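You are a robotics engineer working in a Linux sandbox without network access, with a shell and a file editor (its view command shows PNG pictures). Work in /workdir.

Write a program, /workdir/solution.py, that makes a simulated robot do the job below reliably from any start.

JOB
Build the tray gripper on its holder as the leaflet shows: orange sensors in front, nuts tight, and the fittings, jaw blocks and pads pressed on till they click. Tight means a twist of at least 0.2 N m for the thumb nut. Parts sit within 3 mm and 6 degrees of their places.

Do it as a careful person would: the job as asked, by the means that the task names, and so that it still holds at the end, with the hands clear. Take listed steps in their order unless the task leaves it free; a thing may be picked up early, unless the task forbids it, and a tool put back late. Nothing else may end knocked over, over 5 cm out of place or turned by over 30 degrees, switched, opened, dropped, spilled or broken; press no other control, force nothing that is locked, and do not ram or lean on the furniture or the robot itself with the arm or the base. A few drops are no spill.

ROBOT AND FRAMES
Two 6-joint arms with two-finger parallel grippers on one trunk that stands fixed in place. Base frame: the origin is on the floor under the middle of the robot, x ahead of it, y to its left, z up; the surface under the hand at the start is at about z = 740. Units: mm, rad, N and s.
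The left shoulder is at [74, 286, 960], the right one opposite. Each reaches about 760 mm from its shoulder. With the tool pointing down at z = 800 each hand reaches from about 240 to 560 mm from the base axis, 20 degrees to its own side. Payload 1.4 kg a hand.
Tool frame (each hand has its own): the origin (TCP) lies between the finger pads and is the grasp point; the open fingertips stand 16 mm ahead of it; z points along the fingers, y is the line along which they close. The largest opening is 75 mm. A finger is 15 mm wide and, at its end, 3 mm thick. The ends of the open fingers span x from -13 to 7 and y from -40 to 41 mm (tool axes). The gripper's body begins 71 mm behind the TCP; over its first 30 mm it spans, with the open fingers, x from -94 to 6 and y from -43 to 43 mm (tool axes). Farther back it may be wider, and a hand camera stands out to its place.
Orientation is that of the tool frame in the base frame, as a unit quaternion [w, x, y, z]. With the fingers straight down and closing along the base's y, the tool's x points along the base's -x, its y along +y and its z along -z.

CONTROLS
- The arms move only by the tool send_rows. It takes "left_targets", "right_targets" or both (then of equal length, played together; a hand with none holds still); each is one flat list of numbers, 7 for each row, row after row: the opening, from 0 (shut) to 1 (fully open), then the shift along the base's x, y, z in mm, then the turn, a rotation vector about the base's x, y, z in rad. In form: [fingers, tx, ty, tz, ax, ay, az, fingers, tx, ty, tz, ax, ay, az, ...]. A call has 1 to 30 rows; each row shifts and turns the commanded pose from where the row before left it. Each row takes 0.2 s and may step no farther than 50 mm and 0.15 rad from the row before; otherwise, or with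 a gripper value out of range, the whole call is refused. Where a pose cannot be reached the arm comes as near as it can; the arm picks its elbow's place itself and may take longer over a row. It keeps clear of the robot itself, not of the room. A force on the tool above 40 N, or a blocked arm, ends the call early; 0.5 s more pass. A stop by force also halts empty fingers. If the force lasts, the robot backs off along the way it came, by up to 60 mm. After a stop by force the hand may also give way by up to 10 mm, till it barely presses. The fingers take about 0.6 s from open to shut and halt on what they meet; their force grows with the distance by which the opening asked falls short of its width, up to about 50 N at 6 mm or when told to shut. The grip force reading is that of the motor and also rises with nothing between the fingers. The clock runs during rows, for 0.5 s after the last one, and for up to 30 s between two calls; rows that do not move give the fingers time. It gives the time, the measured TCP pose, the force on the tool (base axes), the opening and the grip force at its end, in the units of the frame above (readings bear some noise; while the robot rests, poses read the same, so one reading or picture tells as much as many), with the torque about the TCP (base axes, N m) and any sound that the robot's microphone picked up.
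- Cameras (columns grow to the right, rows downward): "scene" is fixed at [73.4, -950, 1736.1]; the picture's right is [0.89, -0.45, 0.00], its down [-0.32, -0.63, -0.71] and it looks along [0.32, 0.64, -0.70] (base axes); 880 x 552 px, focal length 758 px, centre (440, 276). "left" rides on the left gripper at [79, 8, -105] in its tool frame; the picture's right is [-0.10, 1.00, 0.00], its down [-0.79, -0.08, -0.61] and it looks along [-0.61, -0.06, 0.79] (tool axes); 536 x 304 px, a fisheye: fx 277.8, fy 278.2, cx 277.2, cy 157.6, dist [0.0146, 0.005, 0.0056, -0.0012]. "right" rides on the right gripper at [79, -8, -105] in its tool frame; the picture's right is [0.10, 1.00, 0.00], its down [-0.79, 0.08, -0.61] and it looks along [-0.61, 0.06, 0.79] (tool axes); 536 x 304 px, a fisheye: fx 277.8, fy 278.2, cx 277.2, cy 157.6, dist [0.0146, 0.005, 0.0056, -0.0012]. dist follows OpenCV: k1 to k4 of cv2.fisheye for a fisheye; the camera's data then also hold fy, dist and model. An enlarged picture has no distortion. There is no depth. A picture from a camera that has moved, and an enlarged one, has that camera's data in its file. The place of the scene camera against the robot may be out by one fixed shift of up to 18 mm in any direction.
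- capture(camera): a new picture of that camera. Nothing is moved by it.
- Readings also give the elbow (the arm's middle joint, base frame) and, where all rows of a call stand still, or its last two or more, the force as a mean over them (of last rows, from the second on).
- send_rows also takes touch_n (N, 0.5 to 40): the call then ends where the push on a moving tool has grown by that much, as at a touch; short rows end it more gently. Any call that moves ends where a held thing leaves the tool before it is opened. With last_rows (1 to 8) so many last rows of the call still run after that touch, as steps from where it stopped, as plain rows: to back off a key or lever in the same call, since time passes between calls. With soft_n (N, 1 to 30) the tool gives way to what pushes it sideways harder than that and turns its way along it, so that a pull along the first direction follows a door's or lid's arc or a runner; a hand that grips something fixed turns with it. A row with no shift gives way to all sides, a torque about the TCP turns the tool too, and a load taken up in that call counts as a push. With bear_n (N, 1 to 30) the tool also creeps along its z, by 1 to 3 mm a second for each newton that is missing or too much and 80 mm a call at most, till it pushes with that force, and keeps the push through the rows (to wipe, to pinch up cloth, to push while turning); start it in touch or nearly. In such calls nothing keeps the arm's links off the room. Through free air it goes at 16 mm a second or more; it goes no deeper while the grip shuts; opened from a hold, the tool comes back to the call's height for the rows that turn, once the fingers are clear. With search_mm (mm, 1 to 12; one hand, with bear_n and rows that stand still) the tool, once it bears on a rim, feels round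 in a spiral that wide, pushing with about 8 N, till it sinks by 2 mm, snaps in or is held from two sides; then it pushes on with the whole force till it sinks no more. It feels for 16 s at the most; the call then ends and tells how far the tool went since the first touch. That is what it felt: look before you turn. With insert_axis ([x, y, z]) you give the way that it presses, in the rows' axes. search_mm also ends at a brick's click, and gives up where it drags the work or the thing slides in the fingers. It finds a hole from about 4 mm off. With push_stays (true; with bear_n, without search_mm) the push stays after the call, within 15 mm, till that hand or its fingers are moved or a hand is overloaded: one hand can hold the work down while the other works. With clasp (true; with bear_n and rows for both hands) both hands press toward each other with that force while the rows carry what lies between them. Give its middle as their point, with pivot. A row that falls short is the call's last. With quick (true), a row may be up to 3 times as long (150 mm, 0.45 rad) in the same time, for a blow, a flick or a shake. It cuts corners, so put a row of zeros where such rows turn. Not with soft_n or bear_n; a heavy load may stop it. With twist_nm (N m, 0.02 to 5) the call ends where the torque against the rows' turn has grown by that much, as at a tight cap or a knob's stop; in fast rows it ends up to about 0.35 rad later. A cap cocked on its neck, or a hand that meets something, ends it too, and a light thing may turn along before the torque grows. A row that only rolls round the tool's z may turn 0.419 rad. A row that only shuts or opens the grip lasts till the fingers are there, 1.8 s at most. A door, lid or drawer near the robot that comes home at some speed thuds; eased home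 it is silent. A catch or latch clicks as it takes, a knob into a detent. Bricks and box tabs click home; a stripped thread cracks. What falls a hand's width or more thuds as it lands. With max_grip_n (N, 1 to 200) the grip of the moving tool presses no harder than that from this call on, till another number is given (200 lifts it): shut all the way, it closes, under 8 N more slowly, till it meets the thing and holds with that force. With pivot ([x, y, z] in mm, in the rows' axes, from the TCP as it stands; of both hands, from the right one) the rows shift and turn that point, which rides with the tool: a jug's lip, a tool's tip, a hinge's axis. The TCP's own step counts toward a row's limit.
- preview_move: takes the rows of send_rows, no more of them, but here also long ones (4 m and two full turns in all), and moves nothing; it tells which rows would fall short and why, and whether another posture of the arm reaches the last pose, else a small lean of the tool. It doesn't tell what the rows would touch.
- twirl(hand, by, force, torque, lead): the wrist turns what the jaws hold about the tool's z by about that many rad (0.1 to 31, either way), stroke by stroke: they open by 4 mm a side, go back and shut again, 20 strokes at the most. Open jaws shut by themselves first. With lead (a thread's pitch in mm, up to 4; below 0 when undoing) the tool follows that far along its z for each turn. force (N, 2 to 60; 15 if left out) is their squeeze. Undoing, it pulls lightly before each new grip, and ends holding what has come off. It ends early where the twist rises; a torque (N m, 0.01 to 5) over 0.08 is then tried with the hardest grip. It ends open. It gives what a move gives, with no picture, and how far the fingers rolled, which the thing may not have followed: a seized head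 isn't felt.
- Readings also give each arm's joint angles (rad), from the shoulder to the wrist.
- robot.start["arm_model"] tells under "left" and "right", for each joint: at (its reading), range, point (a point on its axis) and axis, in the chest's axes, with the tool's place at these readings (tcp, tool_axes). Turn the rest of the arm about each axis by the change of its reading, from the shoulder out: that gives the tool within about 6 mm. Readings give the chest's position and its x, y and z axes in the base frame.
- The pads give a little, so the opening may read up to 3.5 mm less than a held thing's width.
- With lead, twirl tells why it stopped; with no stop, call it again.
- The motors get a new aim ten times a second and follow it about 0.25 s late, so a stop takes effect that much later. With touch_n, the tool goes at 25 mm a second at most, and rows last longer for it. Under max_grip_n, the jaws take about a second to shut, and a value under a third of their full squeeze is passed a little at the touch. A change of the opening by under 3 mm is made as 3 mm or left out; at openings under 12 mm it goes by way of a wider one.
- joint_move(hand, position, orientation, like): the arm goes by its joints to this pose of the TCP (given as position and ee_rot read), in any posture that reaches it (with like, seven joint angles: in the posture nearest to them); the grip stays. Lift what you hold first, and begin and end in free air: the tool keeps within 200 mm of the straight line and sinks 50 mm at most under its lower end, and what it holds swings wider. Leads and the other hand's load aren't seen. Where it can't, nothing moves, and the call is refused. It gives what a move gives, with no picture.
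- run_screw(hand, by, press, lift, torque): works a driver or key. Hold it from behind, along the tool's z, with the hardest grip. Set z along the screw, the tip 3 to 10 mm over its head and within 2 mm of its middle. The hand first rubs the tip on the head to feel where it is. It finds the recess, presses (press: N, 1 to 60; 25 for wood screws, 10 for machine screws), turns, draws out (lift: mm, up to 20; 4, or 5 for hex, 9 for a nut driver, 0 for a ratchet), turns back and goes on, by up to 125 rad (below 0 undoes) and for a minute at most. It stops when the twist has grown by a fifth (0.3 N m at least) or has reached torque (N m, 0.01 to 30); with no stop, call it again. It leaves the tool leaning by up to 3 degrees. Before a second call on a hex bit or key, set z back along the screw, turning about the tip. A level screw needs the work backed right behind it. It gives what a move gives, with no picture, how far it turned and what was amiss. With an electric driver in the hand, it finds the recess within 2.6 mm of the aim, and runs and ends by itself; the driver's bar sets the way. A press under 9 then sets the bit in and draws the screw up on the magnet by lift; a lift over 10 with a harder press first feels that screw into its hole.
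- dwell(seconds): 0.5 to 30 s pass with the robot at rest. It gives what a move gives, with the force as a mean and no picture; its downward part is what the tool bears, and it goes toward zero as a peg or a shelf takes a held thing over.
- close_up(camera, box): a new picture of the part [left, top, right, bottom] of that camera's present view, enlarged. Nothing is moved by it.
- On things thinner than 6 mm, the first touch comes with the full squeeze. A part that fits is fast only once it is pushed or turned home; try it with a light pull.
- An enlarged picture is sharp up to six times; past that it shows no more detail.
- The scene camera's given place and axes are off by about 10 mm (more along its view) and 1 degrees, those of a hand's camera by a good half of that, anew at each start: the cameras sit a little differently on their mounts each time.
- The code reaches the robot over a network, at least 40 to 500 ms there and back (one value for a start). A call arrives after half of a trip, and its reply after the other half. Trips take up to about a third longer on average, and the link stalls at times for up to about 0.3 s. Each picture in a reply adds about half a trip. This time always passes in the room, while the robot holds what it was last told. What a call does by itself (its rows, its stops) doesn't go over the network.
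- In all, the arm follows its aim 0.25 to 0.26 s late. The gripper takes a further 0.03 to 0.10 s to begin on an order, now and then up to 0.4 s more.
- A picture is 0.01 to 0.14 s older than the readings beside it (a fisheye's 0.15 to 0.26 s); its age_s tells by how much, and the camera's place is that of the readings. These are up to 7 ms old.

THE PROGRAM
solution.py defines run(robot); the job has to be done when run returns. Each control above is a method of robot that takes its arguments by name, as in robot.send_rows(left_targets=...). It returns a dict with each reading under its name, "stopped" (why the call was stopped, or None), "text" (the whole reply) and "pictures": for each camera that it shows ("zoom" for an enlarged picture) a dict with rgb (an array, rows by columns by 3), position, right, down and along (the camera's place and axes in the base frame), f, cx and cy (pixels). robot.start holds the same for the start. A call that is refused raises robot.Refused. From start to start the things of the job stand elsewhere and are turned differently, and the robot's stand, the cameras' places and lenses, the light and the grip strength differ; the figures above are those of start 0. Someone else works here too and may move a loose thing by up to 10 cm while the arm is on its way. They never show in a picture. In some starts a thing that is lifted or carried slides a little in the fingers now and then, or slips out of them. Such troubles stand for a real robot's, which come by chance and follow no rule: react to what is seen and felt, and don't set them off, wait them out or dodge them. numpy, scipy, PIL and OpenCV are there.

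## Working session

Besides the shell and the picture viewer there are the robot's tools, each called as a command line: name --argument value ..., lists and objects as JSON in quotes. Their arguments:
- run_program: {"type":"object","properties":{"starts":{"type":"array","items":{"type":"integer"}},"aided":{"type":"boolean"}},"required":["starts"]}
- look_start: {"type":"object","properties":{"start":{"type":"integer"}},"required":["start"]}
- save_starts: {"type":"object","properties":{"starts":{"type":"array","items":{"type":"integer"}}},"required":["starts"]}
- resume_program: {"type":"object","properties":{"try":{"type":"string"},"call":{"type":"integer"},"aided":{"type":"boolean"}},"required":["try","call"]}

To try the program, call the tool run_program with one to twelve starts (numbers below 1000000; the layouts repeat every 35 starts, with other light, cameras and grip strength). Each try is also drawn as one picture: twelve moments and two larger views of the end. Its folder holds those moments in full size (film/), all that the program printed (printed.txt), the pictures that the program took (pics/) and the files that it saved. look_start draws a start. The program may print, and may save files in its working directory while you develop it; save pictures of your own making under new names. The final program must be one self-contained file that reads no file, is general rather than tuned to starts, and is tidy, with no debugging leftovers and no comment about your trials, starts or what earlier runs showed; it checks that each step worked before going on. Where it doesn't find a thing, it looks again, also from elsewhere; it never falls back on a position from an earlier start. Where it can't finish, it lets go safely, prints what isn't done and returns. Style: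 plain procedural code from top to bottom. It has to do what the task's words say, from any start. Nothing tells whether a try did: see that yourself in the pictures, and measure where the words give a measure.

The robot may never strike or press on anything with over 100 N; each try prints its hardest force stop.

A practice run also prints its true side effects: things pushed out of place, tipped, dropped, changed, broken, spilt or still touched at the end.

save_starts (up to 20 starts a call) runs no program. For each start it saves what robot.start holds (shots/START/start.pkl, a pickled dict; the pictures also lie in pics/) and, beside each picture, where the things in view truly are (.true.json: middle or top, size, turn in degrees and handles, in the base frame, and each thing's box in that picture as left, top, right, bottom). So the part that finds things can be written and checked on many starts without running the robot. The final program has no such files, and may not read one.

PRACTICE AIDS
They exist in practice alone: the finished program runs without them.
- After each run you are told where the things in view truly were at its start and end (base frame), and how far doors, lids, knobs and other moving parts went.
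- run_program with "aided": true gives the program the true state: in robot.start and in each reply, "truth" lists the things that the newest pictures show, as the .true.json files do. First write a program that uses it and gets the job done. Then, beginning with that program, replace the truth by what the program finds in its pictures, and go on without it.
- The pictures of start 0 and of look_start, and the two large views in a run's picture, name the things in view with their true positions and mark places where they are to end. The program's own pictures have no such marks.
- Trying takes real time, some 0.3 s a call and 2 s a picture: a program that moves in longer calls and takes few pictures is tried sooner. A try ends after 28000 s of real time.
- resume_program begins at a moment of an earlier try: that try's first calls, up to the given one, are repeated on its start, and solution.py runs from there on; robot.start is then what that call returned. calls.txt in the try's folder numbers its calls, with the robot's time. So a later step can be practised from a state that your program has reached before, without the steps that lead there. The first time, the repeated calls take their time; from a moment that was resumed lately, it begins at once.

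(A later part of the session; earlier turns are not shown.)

run_program --starts '[8,10,12,13,15,17]' --aided true

```text
start 8: the program ran to its end; ended at 2660 s after 1015 calls; force stops 0; side effects: none; picture: runs/026_start8/film.png
truly, at the start (base frame, mm): adapter plate middle [451.0, 301.0, 745.0], turned -79.0 degrees; gripper head middle [261.0, 171.0, 760.0], turned 88.0 degrees; dowel pin middle [360.0, -227.0, 755.0], turned -40.0 degrees; finger plate middle [490.0, -243.0, 799.0], turned -90.0 degrees; lock pin middle [435.0, -374.0, 764.0], turned 90.0 degrees; tray sensor middle [301.0, -354.0, 768.0], turned -90.0 degrees; rubber buffer middle [418.0, -317.0, 757.0], turned -168.0 degrees; dowel pin middle [473.0, 65.0, 755.0], turned 93.0 degrees; finger plate middle [490.0, -287.0, 799.0], turned -90.0 degrees; lock pin middle [435.0, -426.0, 764.0], turned 90.0 degrees; tray sensor middle [349.0, -354.0, 768.0], turned -90.0 degrees; rubber buffer middle [362.0, -154.0, 756.0], turned 161.0 degrees; thumb nut middle [403.0, 66.0, 747.0], turned -42.0 degrees; air fitting middle [301.0, -306.0, 763.0], turned -90.0 degrees; jaw block middle [504.0, 151.0, 752.0], turned -36.0 degrees; finger pad middle [527.0, -352.0, 749.0], turned 121.0 degrees
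truly, at the end (base frame, mm): adapter plate middle [429.0, -49.0, 785.0], turned -90.0 degrees; gripper head middle [429.0, -49.0, 810.0], turned -90.0 degrees; finger plate middle [429.0, 26.0, 889.0], turned -88.0 degrees; lock pin middle [429.0, 33.0, 844.0], turned 178.0 degrees; tray sensor middle [382.0, 24.0, 865.0], turned -89.0 degrees; rubber buffer middle [477.0, -123.0, 858.0], turned -66.0 degrees; finger plate middle [430.0, -124.0, 889.0], turned -89.0 degrees; lock pin middle [430.0, -132.0, 844.0], turned 11.0 degrees; tray sensor middle [383.0, -125.0, 865.0], turned -89.0 degrees; rubber buffer middle [476.0, 27.0, 858.0], turned 170.0 degrees; thumb nut middle [430.0, -8.0, 829.0], turned -75.0 degrees; air fitting middle [423.0, -35.0, 827.0], turned -14.0 degrees; jaw block middle [429.0, 26.0, 838.0], turned 92.0 degrees; finger pad middle [430.0, -124.0, 943.0], turned 91.0 degrees; air fitting middle [424.0, -63.0, 827.0], turned -74.0 degrees; jaw block middle [430.0, -124.0, 838.0], turned -89.0 degrees
Not in place: pad
missing ['pad']
real 4992 s, clock 2660, calls 1015, pics 446

start 10: the program ran to its end; ended at 3115 s after 1143 calls; force stops 0; side effects: none; picture: runs/026_start10/film.png
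truly, at the start (base frame, mm): adapter plate middle [359.0, 277.0, 745.0], turned -89.0 degrees; gripper head middle [267.0, 205.0, 760.0], turned -85.0 degrees; dowel pin middle [406.0, -257.0, 755.0], turned -18.0 degrees; finger plate middle [490.0, -193.0, 799.0], turned -90.0 degrees; lock pin middle [435.0, -324.0, 764.0], turned 90.0 degrees; tray sensor middle [301.0, -304.0, 768.0], turned -90.0 degrees; rubber buffer middle [253.0, -210.0, 757.0], turned 84.0 degrees; dowel pin middle [283.0, -15.0, 755.0], turned -13.0 degrees; finger plate middle [490.0, -237.0, 799.0], turned -90.0 degrees; lock pin middle [435.0, -376.0, 764.0], turned 90.0 degrees; tray sensor middle [349.0, -304.0, 768.0], turned -90.0 degrees; rubber buffer middle [590.0, -426.0, 756.0], turned 145.0 degrees; thumb nut middle [341.0, 92.0, 747.0], turned -68.0 degrees; air fitting middle [301.0, -256.0, 763.0], turned -90.0 degrees; jaw block middle [492.0, 203.0, 752.0], turned -50.0 degrees; finger pad middle [664.0, -205.0, 749.0], turned -76.0 degrees
truly, at the end (base frame, mm): adapter plate middle [430.0, 0.0, 785.0], turned -90.0 degrees; gripper head middle [430.0, 1.0, 810.0], turned -90.0 degrees; finger plate middle [429.0, -74.0, 889.0], turned -90.0 degrees; lock pin middle [430.0, -82.0, 844.0], turned -179.0 degrees; tray sensor middle [383.0, 76.0, 865.0], turned -91.0 degrees; rubber buffer middle [476.0, -75.0, 858.0], turned 86.0 degrees; finger plate middle [430.0, 75.0, 889.0], turned -91.0 degrees; lock pin middle [431.0, 85.0, 844.0], turned -11.0 degrees; tray sensor middle [383.0, -74.0, 865.0], turned -91.0 degrees; rubber buffer middle [477.0, 75.0, 858.0], turned -179.0 degrees; thumb nut middle [430.0, 42.0, 829.0], turned -97.0 degrees; air fitting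 middle [424.0, 15.0, 827.0], turned -15.0 degrees; jaw block middle [430.0, -74.0, 838.0], turned -91.0 degrees; finger pad middle [430.0, 75.0, 943.0], turned -90.0 degrees; thumb nut middle [430.0, -42.0, 829.0], turned 65.0 degrees; air fitting middle [424.0, -13.0, 827.0], turned -74.0 degrees
The tray gripper is built.
missing []
real 5990 s, clock 3107, calls 1143, pics 510

start 12: the program ran to its end; ended at 1420 s after 747 calls; force stops 0; side effects: none; picture: runs/026_start12/film.png
truly, at the start (base frame, mm): adapter plate middle [402.0, 235.0, 745.0], turned 87.0 degrees; gripper head middle [291.0, 289.0, 760.0], turned -68.0 degrees; dowel pin middle [509.0, -94.0, 755.0], turned -59.0 degrees; finger plate middle [490.0, -193.0, 799.0], turned -90.0 degrees; lock pin middle [435.0, -324.0, 764.0], turned 90.0 degrees; tray sensor middle [301.0, -304.0, 768.0], turned -90.0 degrees; rubber buffer middle [272.0, -420.0, 757.0], turned -159.0 degrees; dowel pin middle [559.0, -23.0, 755.0], turned 143.0 degrees; finger plate middle [490.0, -236.0, 799.0], turned -90.0 degrees; lock pin middle [435.0, -376.0, 764.0], turned 90.0 degrees; tray sensor middle [349.0, -304.0, 768.0], turned -90.0 degrees; rubber buffer middle [591.0, -143.0, 756.0], turned 108.0 degrees; thumb nut middle [276.0, 54.0, 747.0], turned 56.0 degrees; air fitting middle [301.0, -256.0, 763.0], turned -90.0 degrees; jaw block middle [510.0, 85.0, 752.0], turned 36.0 degrees; finger pad middle [611.0, -263.0, 749.0], turned -77.0 degrees
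truly, at the end (base frame, mm): adapter plate middle [430.0, 0.0, 785.0], turned -90.0 degrees; gripper head middle [430.0, 1.0, 810.0], turned -90.0 degrees; dowel pin middle [445.0, -13.0, 783.0], turned -97.0 degrees; finger plate middle [431.0, 76.0, 889.0], turned -90.0 degrees; lock pin middle [431.0, 84.0, 844.0], turned 176.0 degrees; tray sensor middle [383.0, 76.0, 865.0], turned -90.0 degrees; rubber buffer middle [476.0, -74.0, 858.0], turned -161.0 degrees; dowel pin middle [445.0, 13.0, 783.0], turned 144.0 degrees; finger plate middle [430.0, -75.0, 889.0], turned -90.0 degrees; lock pin middle [430.0, -82.0, 844.0], turned 170.0 degrees; tray sensor middle [382.0, -74.0, 865.0], turned -90.0 degrees; rubber buffer middle [477.0, 76.0, 858.0], turned 159.0 degrees; thumb nut middle [430.0, 42.0, 829.0], turned 32.0 degrees; air fitting middle [424.0, 15.0, 827.0], turned -39.0 degrees; jaw block middle [430.0, 76.0, 838.0], turned 90.0 degrees; finger pad middle [431.0, 75.0, 943.0], turned -91.0 degrees
The tray gripper is built.
missing []
real 2807 s, clock 1407, calls 747, pics 257

start 13: the program ran to its end; ended at 1308 s after 737 calls; force stops 0; side effects: none; picture: runs/026_start13/film.png
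truly, at the start (base frame, mm): adapter plate middle [382.0, 145.0, 745.0], turned 124.0 degrees; gripper head middle [267.0, 224.0, 760.0], turned -79.0 degrees; dowel pin middle [299.0, -412.0, 755.0], turned 38.0 degrees; finger plate middle [490.0, -193.0, 799.0], turned -90.0 degrees; lock pin middle [435.0, -324.0, 764.0], turned 90.0 degrees; tray sensor middle [301.0, -304.0, 768.0], turned -90.0 degrees; rubber buffer middle [470.0, -475.0, 757.0], turned -111.0 degrees; dowel pin middle [304.0, 5.0, 755.0], turned -43.0 degrees; finger plate middle [490.0, -237.0, 799.0], turned -90.0 degrees; lock pin middle [435.0, -376.0, 764.0], turned 90.0 degrees; tray sensor middle [349.0, -304.0, 768.0], turned -90.0 degrees; rubber buffer middle [401.0, -131.0, 756.0], turned -8.0 degrees; thumb nut middle [255.0, -2.0, 747.0], turned -67.0 degrees; air fitting middle [301.0, -256.0, 763.0], turned -90.0 degrees; jaw block middle [521.0, 86.0, 752.0], turned -21.0 degrees; finger pad middle [624.0, -197.0, 749.0], turned -114.0 degrees
truly, at the end (base frame, mm): adapter plate middle [430.0, 1.0, 785.0], turned -90.0 degrees; gripper head middle [430.0, 1.0, 810.0], turned -90.0 degrees; finger plate middle [429.0, 75.0, 889.0], turned -90.0 degrees; lock pin middle [429.0, 84.0, 844.0], turned 177.0 degrees; tray sensor middle [382.0, 76.0, 865.0], turned -90.0 degrees; rubber buffer middle [477.0, -74.0, 858.0], turned -113.0 degrees; dowel pin middle [445.0, -13.0, 783.0], turned -14.0 degrees; finger plate middle [430.0, -75.0, 889.0], turned -90.0 degrees; lock pin middle [430.0, -82.0, 844.0], turned 171.0 degrees; tray sensor middle [383.0, -75.0, 865.0], turned -90.0 degrees; rubber buffer middle [476.0, 75.0, 858.0], turned 22.0 degrees; thumb nut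 middle [430.0, -42.0, 829.0], turned -108.0 degrees; air fitting middle [424.0, 15.0, 827.0], turned -47.0 degrees; jaw block middle [430.0, -74.0, 838.0], turned 90.0 degrees; finger pad middle [430.0, -75.0, 943.0], turned -89.0 degrees; thumb nut middle [430.0, 42.0, 829.0], turned 104.0 degrees
The tray gripper is built.
missing []
real 2593 s, clock 1297, calls 737, pics 248

start 15: the program ran to its end; ended at 1154 s after 780 calls; force stops 0; side effects: none; picture: runs/026_start15/film.png
truly, at the start (base frame, mm): adapter plate middle [558.0, -17.0, 745.0], turned 66.0 degrees; gripper head middle [344.0, 273.0, 760.0], turned -93.0 degrees; dowel pin middle [229.0, 66.0, 755.0], turned -61.0 degrees; finger plate middle [490.0, -193.0, 799.0], turned -90.0 degrees; lock pin middle [435.0, -324.0, 764.0], turned 90.0 degrees; tray sensor middle [301.0, -304.0, 768.0], turned -90.0 degrees; rubber buffer middle [721.0, -395.0, 757.0], turned -27.0 degrees; dowel pin middle [278.0, -436.0, 755.0], turned -24.0 degrees; finger plate middle [490.0, -237.0, 799.0], turned -90.0 degrees; lock pin middle [435.0, -376.0, 764.0], turned 90.0 degrees; tray sensor middle [349.0, -304.0, 768.0], turned -90.0 degrees; rubber buffer middle [340.0, -436.0, 756.0], turned -14.0 degrees; thumb nut middle [322.0, 122.0, 747.0], turned -136.0 degrees; air fitting middle [301.0, -256.0, 763.0], turned -90.0 degrees; jaw block middle [439.0, 150.0, 752.0], turned 140.0 degrees; finger pad middle [594.0, -268.0, 749.0], turned -157.0 degrees
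truly, at the end (base frame, mm): adapter plate middle [430.0, 1.0, 785.0], turned -90.0 degrees; gripper head middle [429.0, 0.0, 810.0], turned -90.0 degrees; dowel pin middle [445.0, 13.0, 783.0], turned -53.0 degrees; finger plate middle [430.0, 75.0, 889.0], turned -89.0 degrees; lock pin middle [430.0, 83.0, 844.0], turned 180.0 degrees; tray sensor middle [383.0, 75.0, 865.0], turned -89.0 degrees; rubber buffer middle [476.0, 76.0, 858.0], turned -15.0 degrees; finger plate middle [430.0, -74.0, 889.0], turned -90.0 degrees; lock pin middle [429.0, -82.0, 844.0], turned 9.0 degrees; tray sensor middle [383.0, -74.0, 865.0], turned -91.0 degrees; rubber buffer middle [477.0, -75.0, 858.0], turned 14.0 degrees; thumb nut middle [430.0, 42.0, 829.0], turned -159.0 degrees; air fitting middle [423.0, 14.0, 827.0], turned -42.0 degrees; jaw block middle [429.0, -75.0, 838.0], turned -90.0 degrees; finger pad middle [430.0, 76.0, 943.0], turned -89.0 degrees; thumb nut middle [430.0, -42.0, 829.0], turned -90.0 degrees
The tray gripper is built.
missing []
real 2480 s, clock 1148, calls 780, pics 264

start 17: the program ran to its end; ended at 1413 s after 759 calls; force stops 1, the hardest at 40 N; side effects: none; picture: runs/026_start17/film.png
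truly, at the start (base frame, mm): adapter plate middle [561.0, 147.0, 745.0], turned -65.0 degrees; gripper head middle [379.0, 249.0, 760.0], turned 27.0 degrees; dowel pin middle [643.0, 6.0, 755.0], turned 134.0 degrees; finger plate middle [540.0, -143.0, 799.0], turned -90.0 degrees; lock pin middle [485.0, -274.0, 764.0], turned 90.0 degrees; tray sensor middle [351.0, -254.0, 768.0], turned -90.0 degrees; rubber buffer middle [712.0, -202.0, 757.0], turned 79.0 degrees; dowel pin middle [377.0, -24.0, 755.0], turned -87.0 degrees; finger plate middle [540.0, -187.0, 799.0], turned -90.0 degrees; tray sensor middle [399.0, -254.0, 768.0], turned -90.0 degrees; rubber buffer middle [450.0, -242.0, 756.0], turned -28.0 degrees; thumb nut middle [349.0, 141.0, 747.0], turned 115.0 degrees; air fitting middle [351.0, -206.0, 763.0], turned -90.0 degrees; jaw block middle [582.0, 262.0, 756.0], turned -93.0 degrees; finger pad middle [598.0, -268.0, 749.0], turned -83.0 degrees; thumb nut middle [390.0, 42.0, 747.0], turned 128.0 degrees
truly, at the end (base frame, mm): adapter plate middle [479.0, 50.0, 785.0], turned -90.0 degrees; gripper head middle [479.0, 51.0, 810.0], turned -90.0 degrees; finger plate middle [480.0, 125.0, 889.0], turned -88.0 degrees; lock pin middle [479.0, 134.0, 844.0], turned 171.0 degrees; tray sensor middle [432.0, 124.0, 865.0], turned -103.0 degrees; rubber buffer middle [526.0, 127.0, 858.0], turned 80.0 degrees; finger plate middle [479.0, -24.0, 889.0], turned -90.0 degrees; lock pin middle [479.0, -32.0, 844.0], turned 10.0 degrees; tray sensor middle [432.0, -25.0, 865.0], turned -90.0 degrees; rubber buffer middle [526.0, -24.0, 858.0], turned -48.0 degrees; thumb nut middle [480.0, 92.0, 829.0], turned 60.0 degrees; air fitting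 middle [473.0, 65.0, 827.0], turned -6.0 degrees; jaw block middle [479.0, 126.0, 838.0], turned 92.0 degrees; finger pad middle [479.0, -24.0, 943.0], turned -89.0 degrees; thumb nut middle [480.0, 8.0, 829.0], turned 128.0 degrees; air fitting middle [473.0, 37.0, 827.0], turned -126.0 degrees
The tray gripper is built.
missing []
real 2803 s, clock 1400, calls 759, pics 252
```

```bash
cd /workdir; python3 dev/sm.py 026_start8/ | sed 's/ sk0,0//g' | cut -c1-230 | tail -70
```

```text
== 026_start8
survey 155.8 p 37  GO_AND_SEE FALLEN
dowel c50 p37: [r t9s0>t9s0] L10.8 L4.68 p0.52 @[0.1 0. 0.7] y-0.0 t0.6  104s
dowel c77 p46: [l t18s0>t18s0] L5.91 p-0.0 @[0.1 -0. 0.6] y0.0 t0.5  63s
adapter c101 p55: [l t18s0>t18s0] L47.7 p0.71 @[-0.5 0.3 -0. ] y0.0 t0.2  67s
head c126 p64: [l t9s0>t9s0 LAY] [l t18s0>t18s0] L41.1 p27.6 L27.7 p27.4 FEEL p0.67 @[-0.4 0.3 0. ] y0.2 t0.2  166s
nut c174 p79: [r t9s0>t9s0] L6.86 p6.71 @[0.2 -0.1 6.3] y98.0 t0.3  212s
nut c228 p93: [l t0s0>t0s0] L6.2 p5.95 @[0.3 0.2 6. ] y67.8 t0.7  218s
fitting c287 p107: [r t9s0>t9s0] L8.12 p1.9 L1.19 L0.52 <snap> L-2.1 @[0. 0. 0.2] y0.0 t1.2  89s
fitting c316 p116: [r t9s0>t9s0] !check_load(c328) L8.76 p1.45 L0.95 L0.53 <snap> L-1.6 @[0. 0. -0.1] y-0.0 t0.3  98s
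jaw c346 p125: [l t36s0>t-54s0 LAY] [l t-27s0>t63s0] L0.48 p-0.8 L-2.0 L-4.5 L-8.1 L-10. @[0.2 -0. 1.1] y0.7 t0.3 PRESS_ON_TOP <snap> @[-0.1 0. 0.2] y0.8 t0.5  258s
jaw c409 p141: [l t9s0>t9s0 LAY] FORGET(jaw c412) FOUND !take(c412) [l t9s0>t90s90] !take(c414) [l t11s0>t90s90] L2.8 p0.6 L-0.1 L-0.9 <snap> L-2.7 @[-0. -0.1 0.1] y0.9 t0.3  155s
buffer c447 p152: [r t9s0>t9s0] L9.22 p1.52 @[0. 0.1 0.1] y0.0 t0.2  80s
buffer c473 p161: [r t-18s0>t-18s0] L6.3 p0.56 @[0.1 0. -0.1] y0.0 t0.8  66s
sensor c497 p170: [r t9s0>t9s0] L8.26 p1.4 @[-0.1 -0. -0.3] y0.0 t1.2  64s
sensor c521 p179: [r t9s0>t9s0] L11.2 L7.46 p1.15 @[-0.1 -0. 0.1] y0.1 t4.1  78s
plate c546 p188: [r t18s1>t18s0] L16.5 p0.71 @[0.1 0. 0.1] y-0.1 t1.1  83s
plate c571 p197: [r t27s1>t27s0] L13.6 p0.85 @[0. 0. -0.1] y-0.1 t0.1  84s
pin c595 p206: [r t-18s15>t-9s0] !check_load(c605) !check_load(c608) L17.0 p-0.1 @[-0. 0. 0.2] y0.0 t0.2  72s
pin c617 p213: [r t1s0>t30s30] !check_load(c628) !check_load(c630) L10.4 p0.18 @[0. 0.1 0.3] y-0.0 t1.1  80s
pad c640 p220: [r t18s0>t18s1] L6.18 p0.55 L0.75 <snap> L-1.5 @[-0. 0. -0.4] y0.1 t1.3  120s
pad c677 p233: NONE NUDGE FORGET(pad c681) - GO_AND_SEE - - - GO_AND_SEE - - GO_AND_SEE - - GO_AND_SEE - - - - GO_AND_SEE - - FALLEN [r t63s4>t45s0 sl0.5 sk12,0 LAY] FORGET(pad c720) - !take(c720) GO_AND_SEE - FALLEN [l t65s42>t-9
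 missing ['pad'] 4991.5s
```

```bash
cd /workdir; python3 dev/sm.py 026_start10/ | sed 's/ sk0,0//g' | cut -c1-230 | tail -80
```

```text
== 026_start10
survey 92.6 p 22 
dowel c32 p22: [r t9s0>t9s0] L6.19 p0.27 @[0. -0. 0.7] y-0.0 t1.3  79s
dowel c58 p31: [r t9s0>t9s0] <thud> STOP(c67 row 7: the held thing left the tool [reset] {'heard': 'thud') <T : thud> FORGET(dowel c67) !travel(c67) !bring(c67) !install(c67) GO_AND_SEE FALLEN [r t11s11>t-9s0 LAY] [r t-27s0>t63s0]
adapter c114 p49: [l t9s0>t9s0] L49.6 p0.26 @[-0.1 0.1 -0. ] y-0.2 t0.2  64s
head c139 p58: [l t9s0>t9s0] L39.5 p-0.2 @[0.1 0.3 0. ] y-0.3 t0.1  69s
nut c163 p67: [r t9s0>t9s0] L6.27 p6.3 @[0.1 -0.1 6.1] y39.6 t0.3 STOP(c205 row 9: the held thing left the tool [reset])  234s
nut c224 p82: [l t9s0>t9s0] L7.16 p6.78 @[0. 0. 6.3] y-71.1 t0.1  195s
fitting c277 p96: [r t9s0>t9s0] L6.47 p0.84 L0.41 L-0.2 <snap> L-2.0 @[-0. -0. 0.1] y0.0 t0.2  96s
fitting c307 p105: [r t9s0>t9s0] L5.74 p0.61 L-0.3 L-0.9 <snap> L-2.6 @[-0. -0. 0.1] y-0.0 t0.3  89s
jaw c336 p114: [l t36s0>t-54s0 LAY] !check_load(c349) [l t-27s0>t63s0] FORGET(jaw c358) - !take(c359) GO_AND_SEE FALLEN [l t-28s0>t63s0] L2.8 p1.28 L-0.5 L-3.0 L-5.3 L-8.6 @[-0.1 -0. -1. ] y0.1 t0.5 PRESS_ON_TOP <snap> @[0. 0.1 -2
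jaw c410 p135: [l t45s0>t-45s0 LAY] [l t-54s0>t36s0] L5.58 p1.79 L1.07 <snap> L-0.1 @[0. 0.1 0.1] y-0.3 t0.0  165s
buffer c456 p148: [r t9s0>t9s0] L11.3 L4.35 p0.15 @[-0.1 0. 0.1] y0.0 t0.3  72s
buffer c483 p157: [r t27s0>t27s0] L4.46 p0.74 @[-0. 0. 0.1] y0.0 t0.1  71s
sensor c508 p166: [r t9s0>t9s0] L9.13 p0.21 @[0. 0. -0.1] y0.0 t0.9  58s
sensor c531 p175: [r t18s0>t18s0] L6.67 p1.16 @[-0. 0. 0.] y-0.0 t0.2  66s
plate c555 p184: [r t18s1>t18s0] !take(c557) [r t18s1>t18s0] !take(c559) [r t36s1>t36s0] L15.5 p-0.3 @[-0.1 -0. -0.3] y-0.0 t1.2  81s
plate c582 p195: [r t36s1>t36s0] FORGET(plate c584) - !take(c584) GO_AND_SEE FORGET(pad c586) GO_AND_SEE FORGET(pad c590) - GO_AND_SEE GO_AND_SEE GO_AND_SEE GO_AND_SEE GO_AND_SEE GO_AND_SEE - GO_AND_SEE GO_AND_SEE - - GO_AND_SEE -
pin c769 p304: [r t-9s0>t-18s15] !check_load(c782) !check_load(c782) !check_load(c784) !check_load(c784) !bring(c784) !install(c784) PUT_AWAY [r t-41s30>t-39s30] !check_load(c800) !check_load(c803) !check_load(c803) !check_load(c8
pin c816 p318: [r t0s0>t45s45] FORGET(pin c819) - !take(c819) GO_AND_SEE - GO_AND_SEE - GO_AND_SEE FOUND [r t0s0>t45s45] !check_load(c849) !check_load(c851) L12.2 p1.58 @[0. -0. 1.1] y0.0 t2.0  161s
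pad c860 p339: GO_AND_SEE GO_AND_SEE GO_AND_SEE GO_AND_SEE GO_AND_SEE GO_AND_SEE GO_AND_SEE GO_AND_SEE GO_AND_SEE GO_AND_SEE GO_AND_SEE - GO_AND_SEE GO_AND_SEE GO_AND_SEE - - GO_AND_SEE - GO_AND_SEE GO_AND_SEE GO_AND_SEE GO_AND_SE
pad c1050 p458: GO_AND_SEE GO_AND_SEE GO_AND_SEE GO_AND_SEE GO_AND_SEE GO_AND_SEE GO_AND_SEE GO_AND_SEE GO_AND_SEE GO_AND_SEE GO_AND_SEE FOUND [r t36s0>t36s2] !check_load(c1100) !check_load(c1102) L5.4 p0.68 L0.29 <snap> L-1.0 @[0
 !review(c1143) missing [] 5989.9s
```

```bash
cd /workdir; python3 dev/sm.py 026_start8/ | sed 's/ sk0,0//g' | grep "^pad c677" | fold -w 220; cat dev/lg.sh; W=200 dev/lg.sh 026_start8 676 730 | head -90
```

```text
pad c677 p233: NONE NUDGE FORGET(pad c681) - GO_AND_SEE - - - GO_AND_SEE - - GO_AND_SEE - - GO_AND_SEE - - - - GO_AND_SEE - - FALLEN [r t63s4>t45s0 sl0.5 sk12,0 LAY] FORGET(pad c720) - !take(c720) GO_AND_SEE - FALLEN [l 
t65s42>t-9s0 sl1 sk0,30 LAY] FORGET(pad c728) - !take(c728) GO_AND_SEE - - GO_AND_SEE FALLEN [l t52s6>t9s0 LAY] FORGET(pad c744) - !take(c744) GO_AND_SEE - GO_AND_SEE - - - GO_AND_SEE - - FALLEN [l t39s37>t18s0 LAY] FORG
ET(pad c763) - !take(c763) GO_AND_SEE - - - GO_AND_SEE - FALLEN [l t-44s42>t81s0] FORGET(pad c783) - !take(c783) GO_AND_SEE FALLEN [l t-50s38>t-18s0 LAY] FORGET(pad c794) - !take(c794) GO_AND_SEE - - GO_AND_SEE - - - GO_
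AND_SEE - - GO_AND_SEE - FALLEN [l t57s40>t54s0 LAY] FORGET(pad c824) FALLEN !take(c824) [l t-62s60>t27s0 LAY] FORGET(pad c826) - !take(c826) GO_AND_SEE - FALLEN [l t55s1>t-27s0 LAY] FORGET(pad c838) - !take(c839) GO_AND
_SEE - - - GO_AND_SEE - - FALLEN NONE NUDGE FORGET(pad c855) - GO_AND_SEE - - - GO_AND_SEE - - - GO_AND_SEE - FALLEN [l t-55s51>t9s0 LAY] FORGET(pad c879) - !take(c879) GO_AND_SEE - - GO_AND_SEE - - GO_AND_SEE - - GO_AND
_SEE FALLEN [l t69s1>t0s0 LAY] !take(c910) [l t69s1>t-9s0 LAY] !take(c919) [l t56s0>t-18s0 LAY] !take(c928) [l t66s0>t-9s0 LAY] !take(c938) [l t72s1>t0s0 LAY] !take(c940) [l t65s1>t-9s0 LAY] !take(c942) [l t68s2>t-9s0 LA
Y] !take(c952) [l t70s1>t-9s0 LAY] FORGET(pad c954) - !take(c954) GO_AND_SEE - FALLEN [l t61s1>t-9s0 LAY] FORGET(pad c968) - !take(c968) GO_AND_SEE FALLEN NONE NUDGE FORGET(pad c981) GO_AND_SEE - - - GO_AND_SEE - - FALLE
N [l t64s39>t27s0 LAY] FORGET(pad c1002) - !take(c1002) GO_AND_SEE - FALLEN [l t57s2>t18s0 LAY] FORGET(pad c1014) - !take(c1014) FAILED 2668s
#!/bin/bash
# dev/lg.sh RUN [from-call to-call]  : compact log
f=$(ls -d /workdir/runs/$1*|head -1)/log.txt
awk -v a=${2:-0} -v b=${3:-99999} '{c=substr($2,2)+0; if(c>=a&&c<=b)print}' $f | grep -v -E "TRUTH|EST |travel True|> travel|> plan|> settle|TEXT stops so far|> lean_in|> push_in|> check_load|check_load True" | sed "s/ \+/ /g; s/\[ /[/g; s/{'stops so far[^}]*}//; s/^ \?[0-9.]* //; s/send_ //; s/ T \[[^]]*\]//" | cut -c1-${W:-240}
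c676 PIC 232 r zoom f939
c676 fit nut n45 e0.98 c1.00 s3.0 r6 [-1.1 0.9 0.2] 0.2deg
c676 fit pad n50 e0.34 c1.00 s11.0 r4 [4.7 -2.9 -1.2] 1.0deg
c676 fit pad n90 e0.93 c1.00 s10.8 r16 [0.4 3.9 -1.1] 2.3deg
c677 PIC 233 l zoom f1066
c677 fit jaw n109 e0.79 c0.88 s0.2 r0 [0.1 -0.2 -0.1] 0.1deg
c677 fit jaw wobble n109 e0.79 c0.90 s0.2 r20 [0.2 -0.6 -0.2] 0.1deg
c677 fit block n65 e0.97 c0.98 s0.4 r0 [0. 0. -0.1] 0.1deg
c677 fit sensor n86 e0.78 c0.79 s0.6 r1 [0.1 -0.2 -0.1] 0.1deg
c677 fit sensor n85 e0.68 c0.79 s0.2 r1 [-0. 0.1 0. ] 0.1deg
c677 fit jaw n40 e0.88 c1.00 s0.6 r1 [0.1 -0. -0.1] 0.1deg
c677 fit pad n90 e0.72 c1.00 s1.2 r1 [0. -0.3 0.1] 0.4deg
c677 fit pad wide n90 e0.72 c1.00 s3.0 r20 [0.1 -0.6 -0.1] 5.5deg
c677 < look_at_seat True [-0. -0. -0.5] yaw0.1 tilt1.1
c677 < straighten None 
c677 < fit_part True 
c677 SNAP call 675
c677 > fit_part pad
c677 > next_leg pad arr
c677 < next_leg None 
c677 > nudge pad
c678 r n12 o32 [-122.4 -279.8 10.5] -> t1194.2 [292.4, -403.2, 1010.4] F [0.4, 0.5, -0.2] gap 32.1 0.0 
c679 l n1 o0 [0. 0. 0.] -> t1195.4 [288.3, 393.5, 1012.5] F [-0.1, -0.3, 0.4] gap 0.0 38.8 
c680 l n18 o0 [418.9 -279.9 -242.3] -> t1199.8 [706.0, 111.8, 773.1] F [-1.8, 0.8, 1.8] gap 0.0 39.3 
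c681 PIC 234 l zoom f747
c681 fit pad n70 e0.37 c0.88 s6.7 r10 [-3.8 2.5 1.1] 0.9deg
c681 fit pad wide n70 e0.41 c1.00 s22.8 r44 [13.7 3.9 -0. ] 17.1deg
c681 > forget pad
c681 < forget None 
c681 > find_fallen pic pad list
c681 < find_fallen False 
c681 < nudge True 
c681 > go_and_see arr list
c682 l n16 o75 [-141.3 17.3 116.7] -> t1209.7 [566.4, 131.5, 888.3] F [-0.5, -0.5, 0.1] gap 75.0 0.0 
c682 < go_and_see left 
c683 PIC 235 l fish
c684 PIC 236 l zoom f744
c685 PIC 237 l zoom f764
c686 PIC 238 l zoom f832
c687 PIC 239 l zoom f854
c688 PIC 240 l zoom f917
c689 PIC 241 l zoom f994
c689 > find_fallen pic pad list
c689 < find_fallen False 
c690 PIC 242 l zoom f1102
c690 > find_fallen pic pad list
c690 < find_fallen False 
c691 PIC 243 l zoom f1096
c691 > find_fallen pic pad list
c691 < find_fallen False 
c691 > go_and_see arr list
c692 l n24 o75 [35.3 90.6 24. ] -> t1242.4 [602.1, 221.9, 911.5] F [-1.4, 0.3, -0.3] gap 75.0 0.1 
c692 < go_and_see left 
c693 PIC 244 l fish
c693 fit holder n139 e0.65 c0.78 s1.5 r1 [-1.4 -0.4 0.4] 0.2deg
c693 fit holder wobble n139 e0.76 c0.75 s1.2 r5 [-1.7 -1.9 -1.2] 0.7deg
c693 fit jaw n112 e0.75 c1.00 s2.5 r1 [-1.1 -1.7 -1.5] 0.1deg
c693 fit head n52 e0.75 c1.00 s1.3 r1 [0.4 0.1 -0.4] 0.1deg
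c693 fit rack n21 e0.71 c0.90 s0.9 r1 [-0.5 0.3 -1.3] 0.2deg
c693 fit jaw n30 e0.80 c0.93 s3.6 r1 [-1.1 0.1 0.9] 0.5deg
c694 PIC 245 l zoom f1080
c695 PIC 246 l zoom f1303
c695 > find_fallen pic pad list
c695 < find_fallen False 
c696 PIC 247 l zoom f1294
c696 > find_fallen pic pad list
c696 < find_fallen False 
c696 > go_and_see arr list
c697 l n9 o75 [-28.5 -53.3 -61.1] -> t1262.4 [573.1, 168.2, 849.2] F [-1.2, 0.0, -0.4] gap 75.0 0.1 
c697 < go_and_see left 
c698 PIC 248 l fish
c698 fit holder n77 e0.65 c0.86 s2.2 r2 [-0.9 -0.8 0.9] 0.2deg
c698 fit holder wobble n76 e0.47 c0.80 s0.9 r6 [2.7 -0.6 1.2] 0.5deg
c698 fit jaw n35 e0.91 c0.94 s0.6 r1 [-0.3 -0.1 -0.1] 0.1deg
c698 fit stand n32 e1.00 c1.00 s1.6 r1 [-1.1 -0. -0.2] 0.1deg
c698 fit head n28 e0.61 c1.00 s3.0 r1 [0.5 0.1 -0.4] 0.2deg
c699 PIC 249 l zoom f1210
c700 PIC 250 l zoom f1310
c700 > find_fallen pic pad list
c700 < find_fallen False 
c701 PIC 251 l zoom f1303
c701 > find_fallen pic pad list
c701 < find_fallen False 
c701 > go_and_see arr list
c702 l n20 o75 [-133.8 -64.1 -15. ] -> t1283.3 [438.5, 105.2, 836.0] F [-0.4, 0.0, -0.1] gap 75.0 0.0 
c702 < go_and_see left 
c703 PIC 252 l fish
c703 fit holder n61 e0.92 c0.55 s9.0 r1 [1.4 1.6 -2.3] 0.5deg
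c703 fit jaw n46 e0.76 c1.00 s9.3 r1 [0.3 0.8 -0.8] 0.2deg
c703 fit head n43 e0.63 c1.00 s3.0 r1 [-0.1 0.4 -0.3] 0.1deg
```

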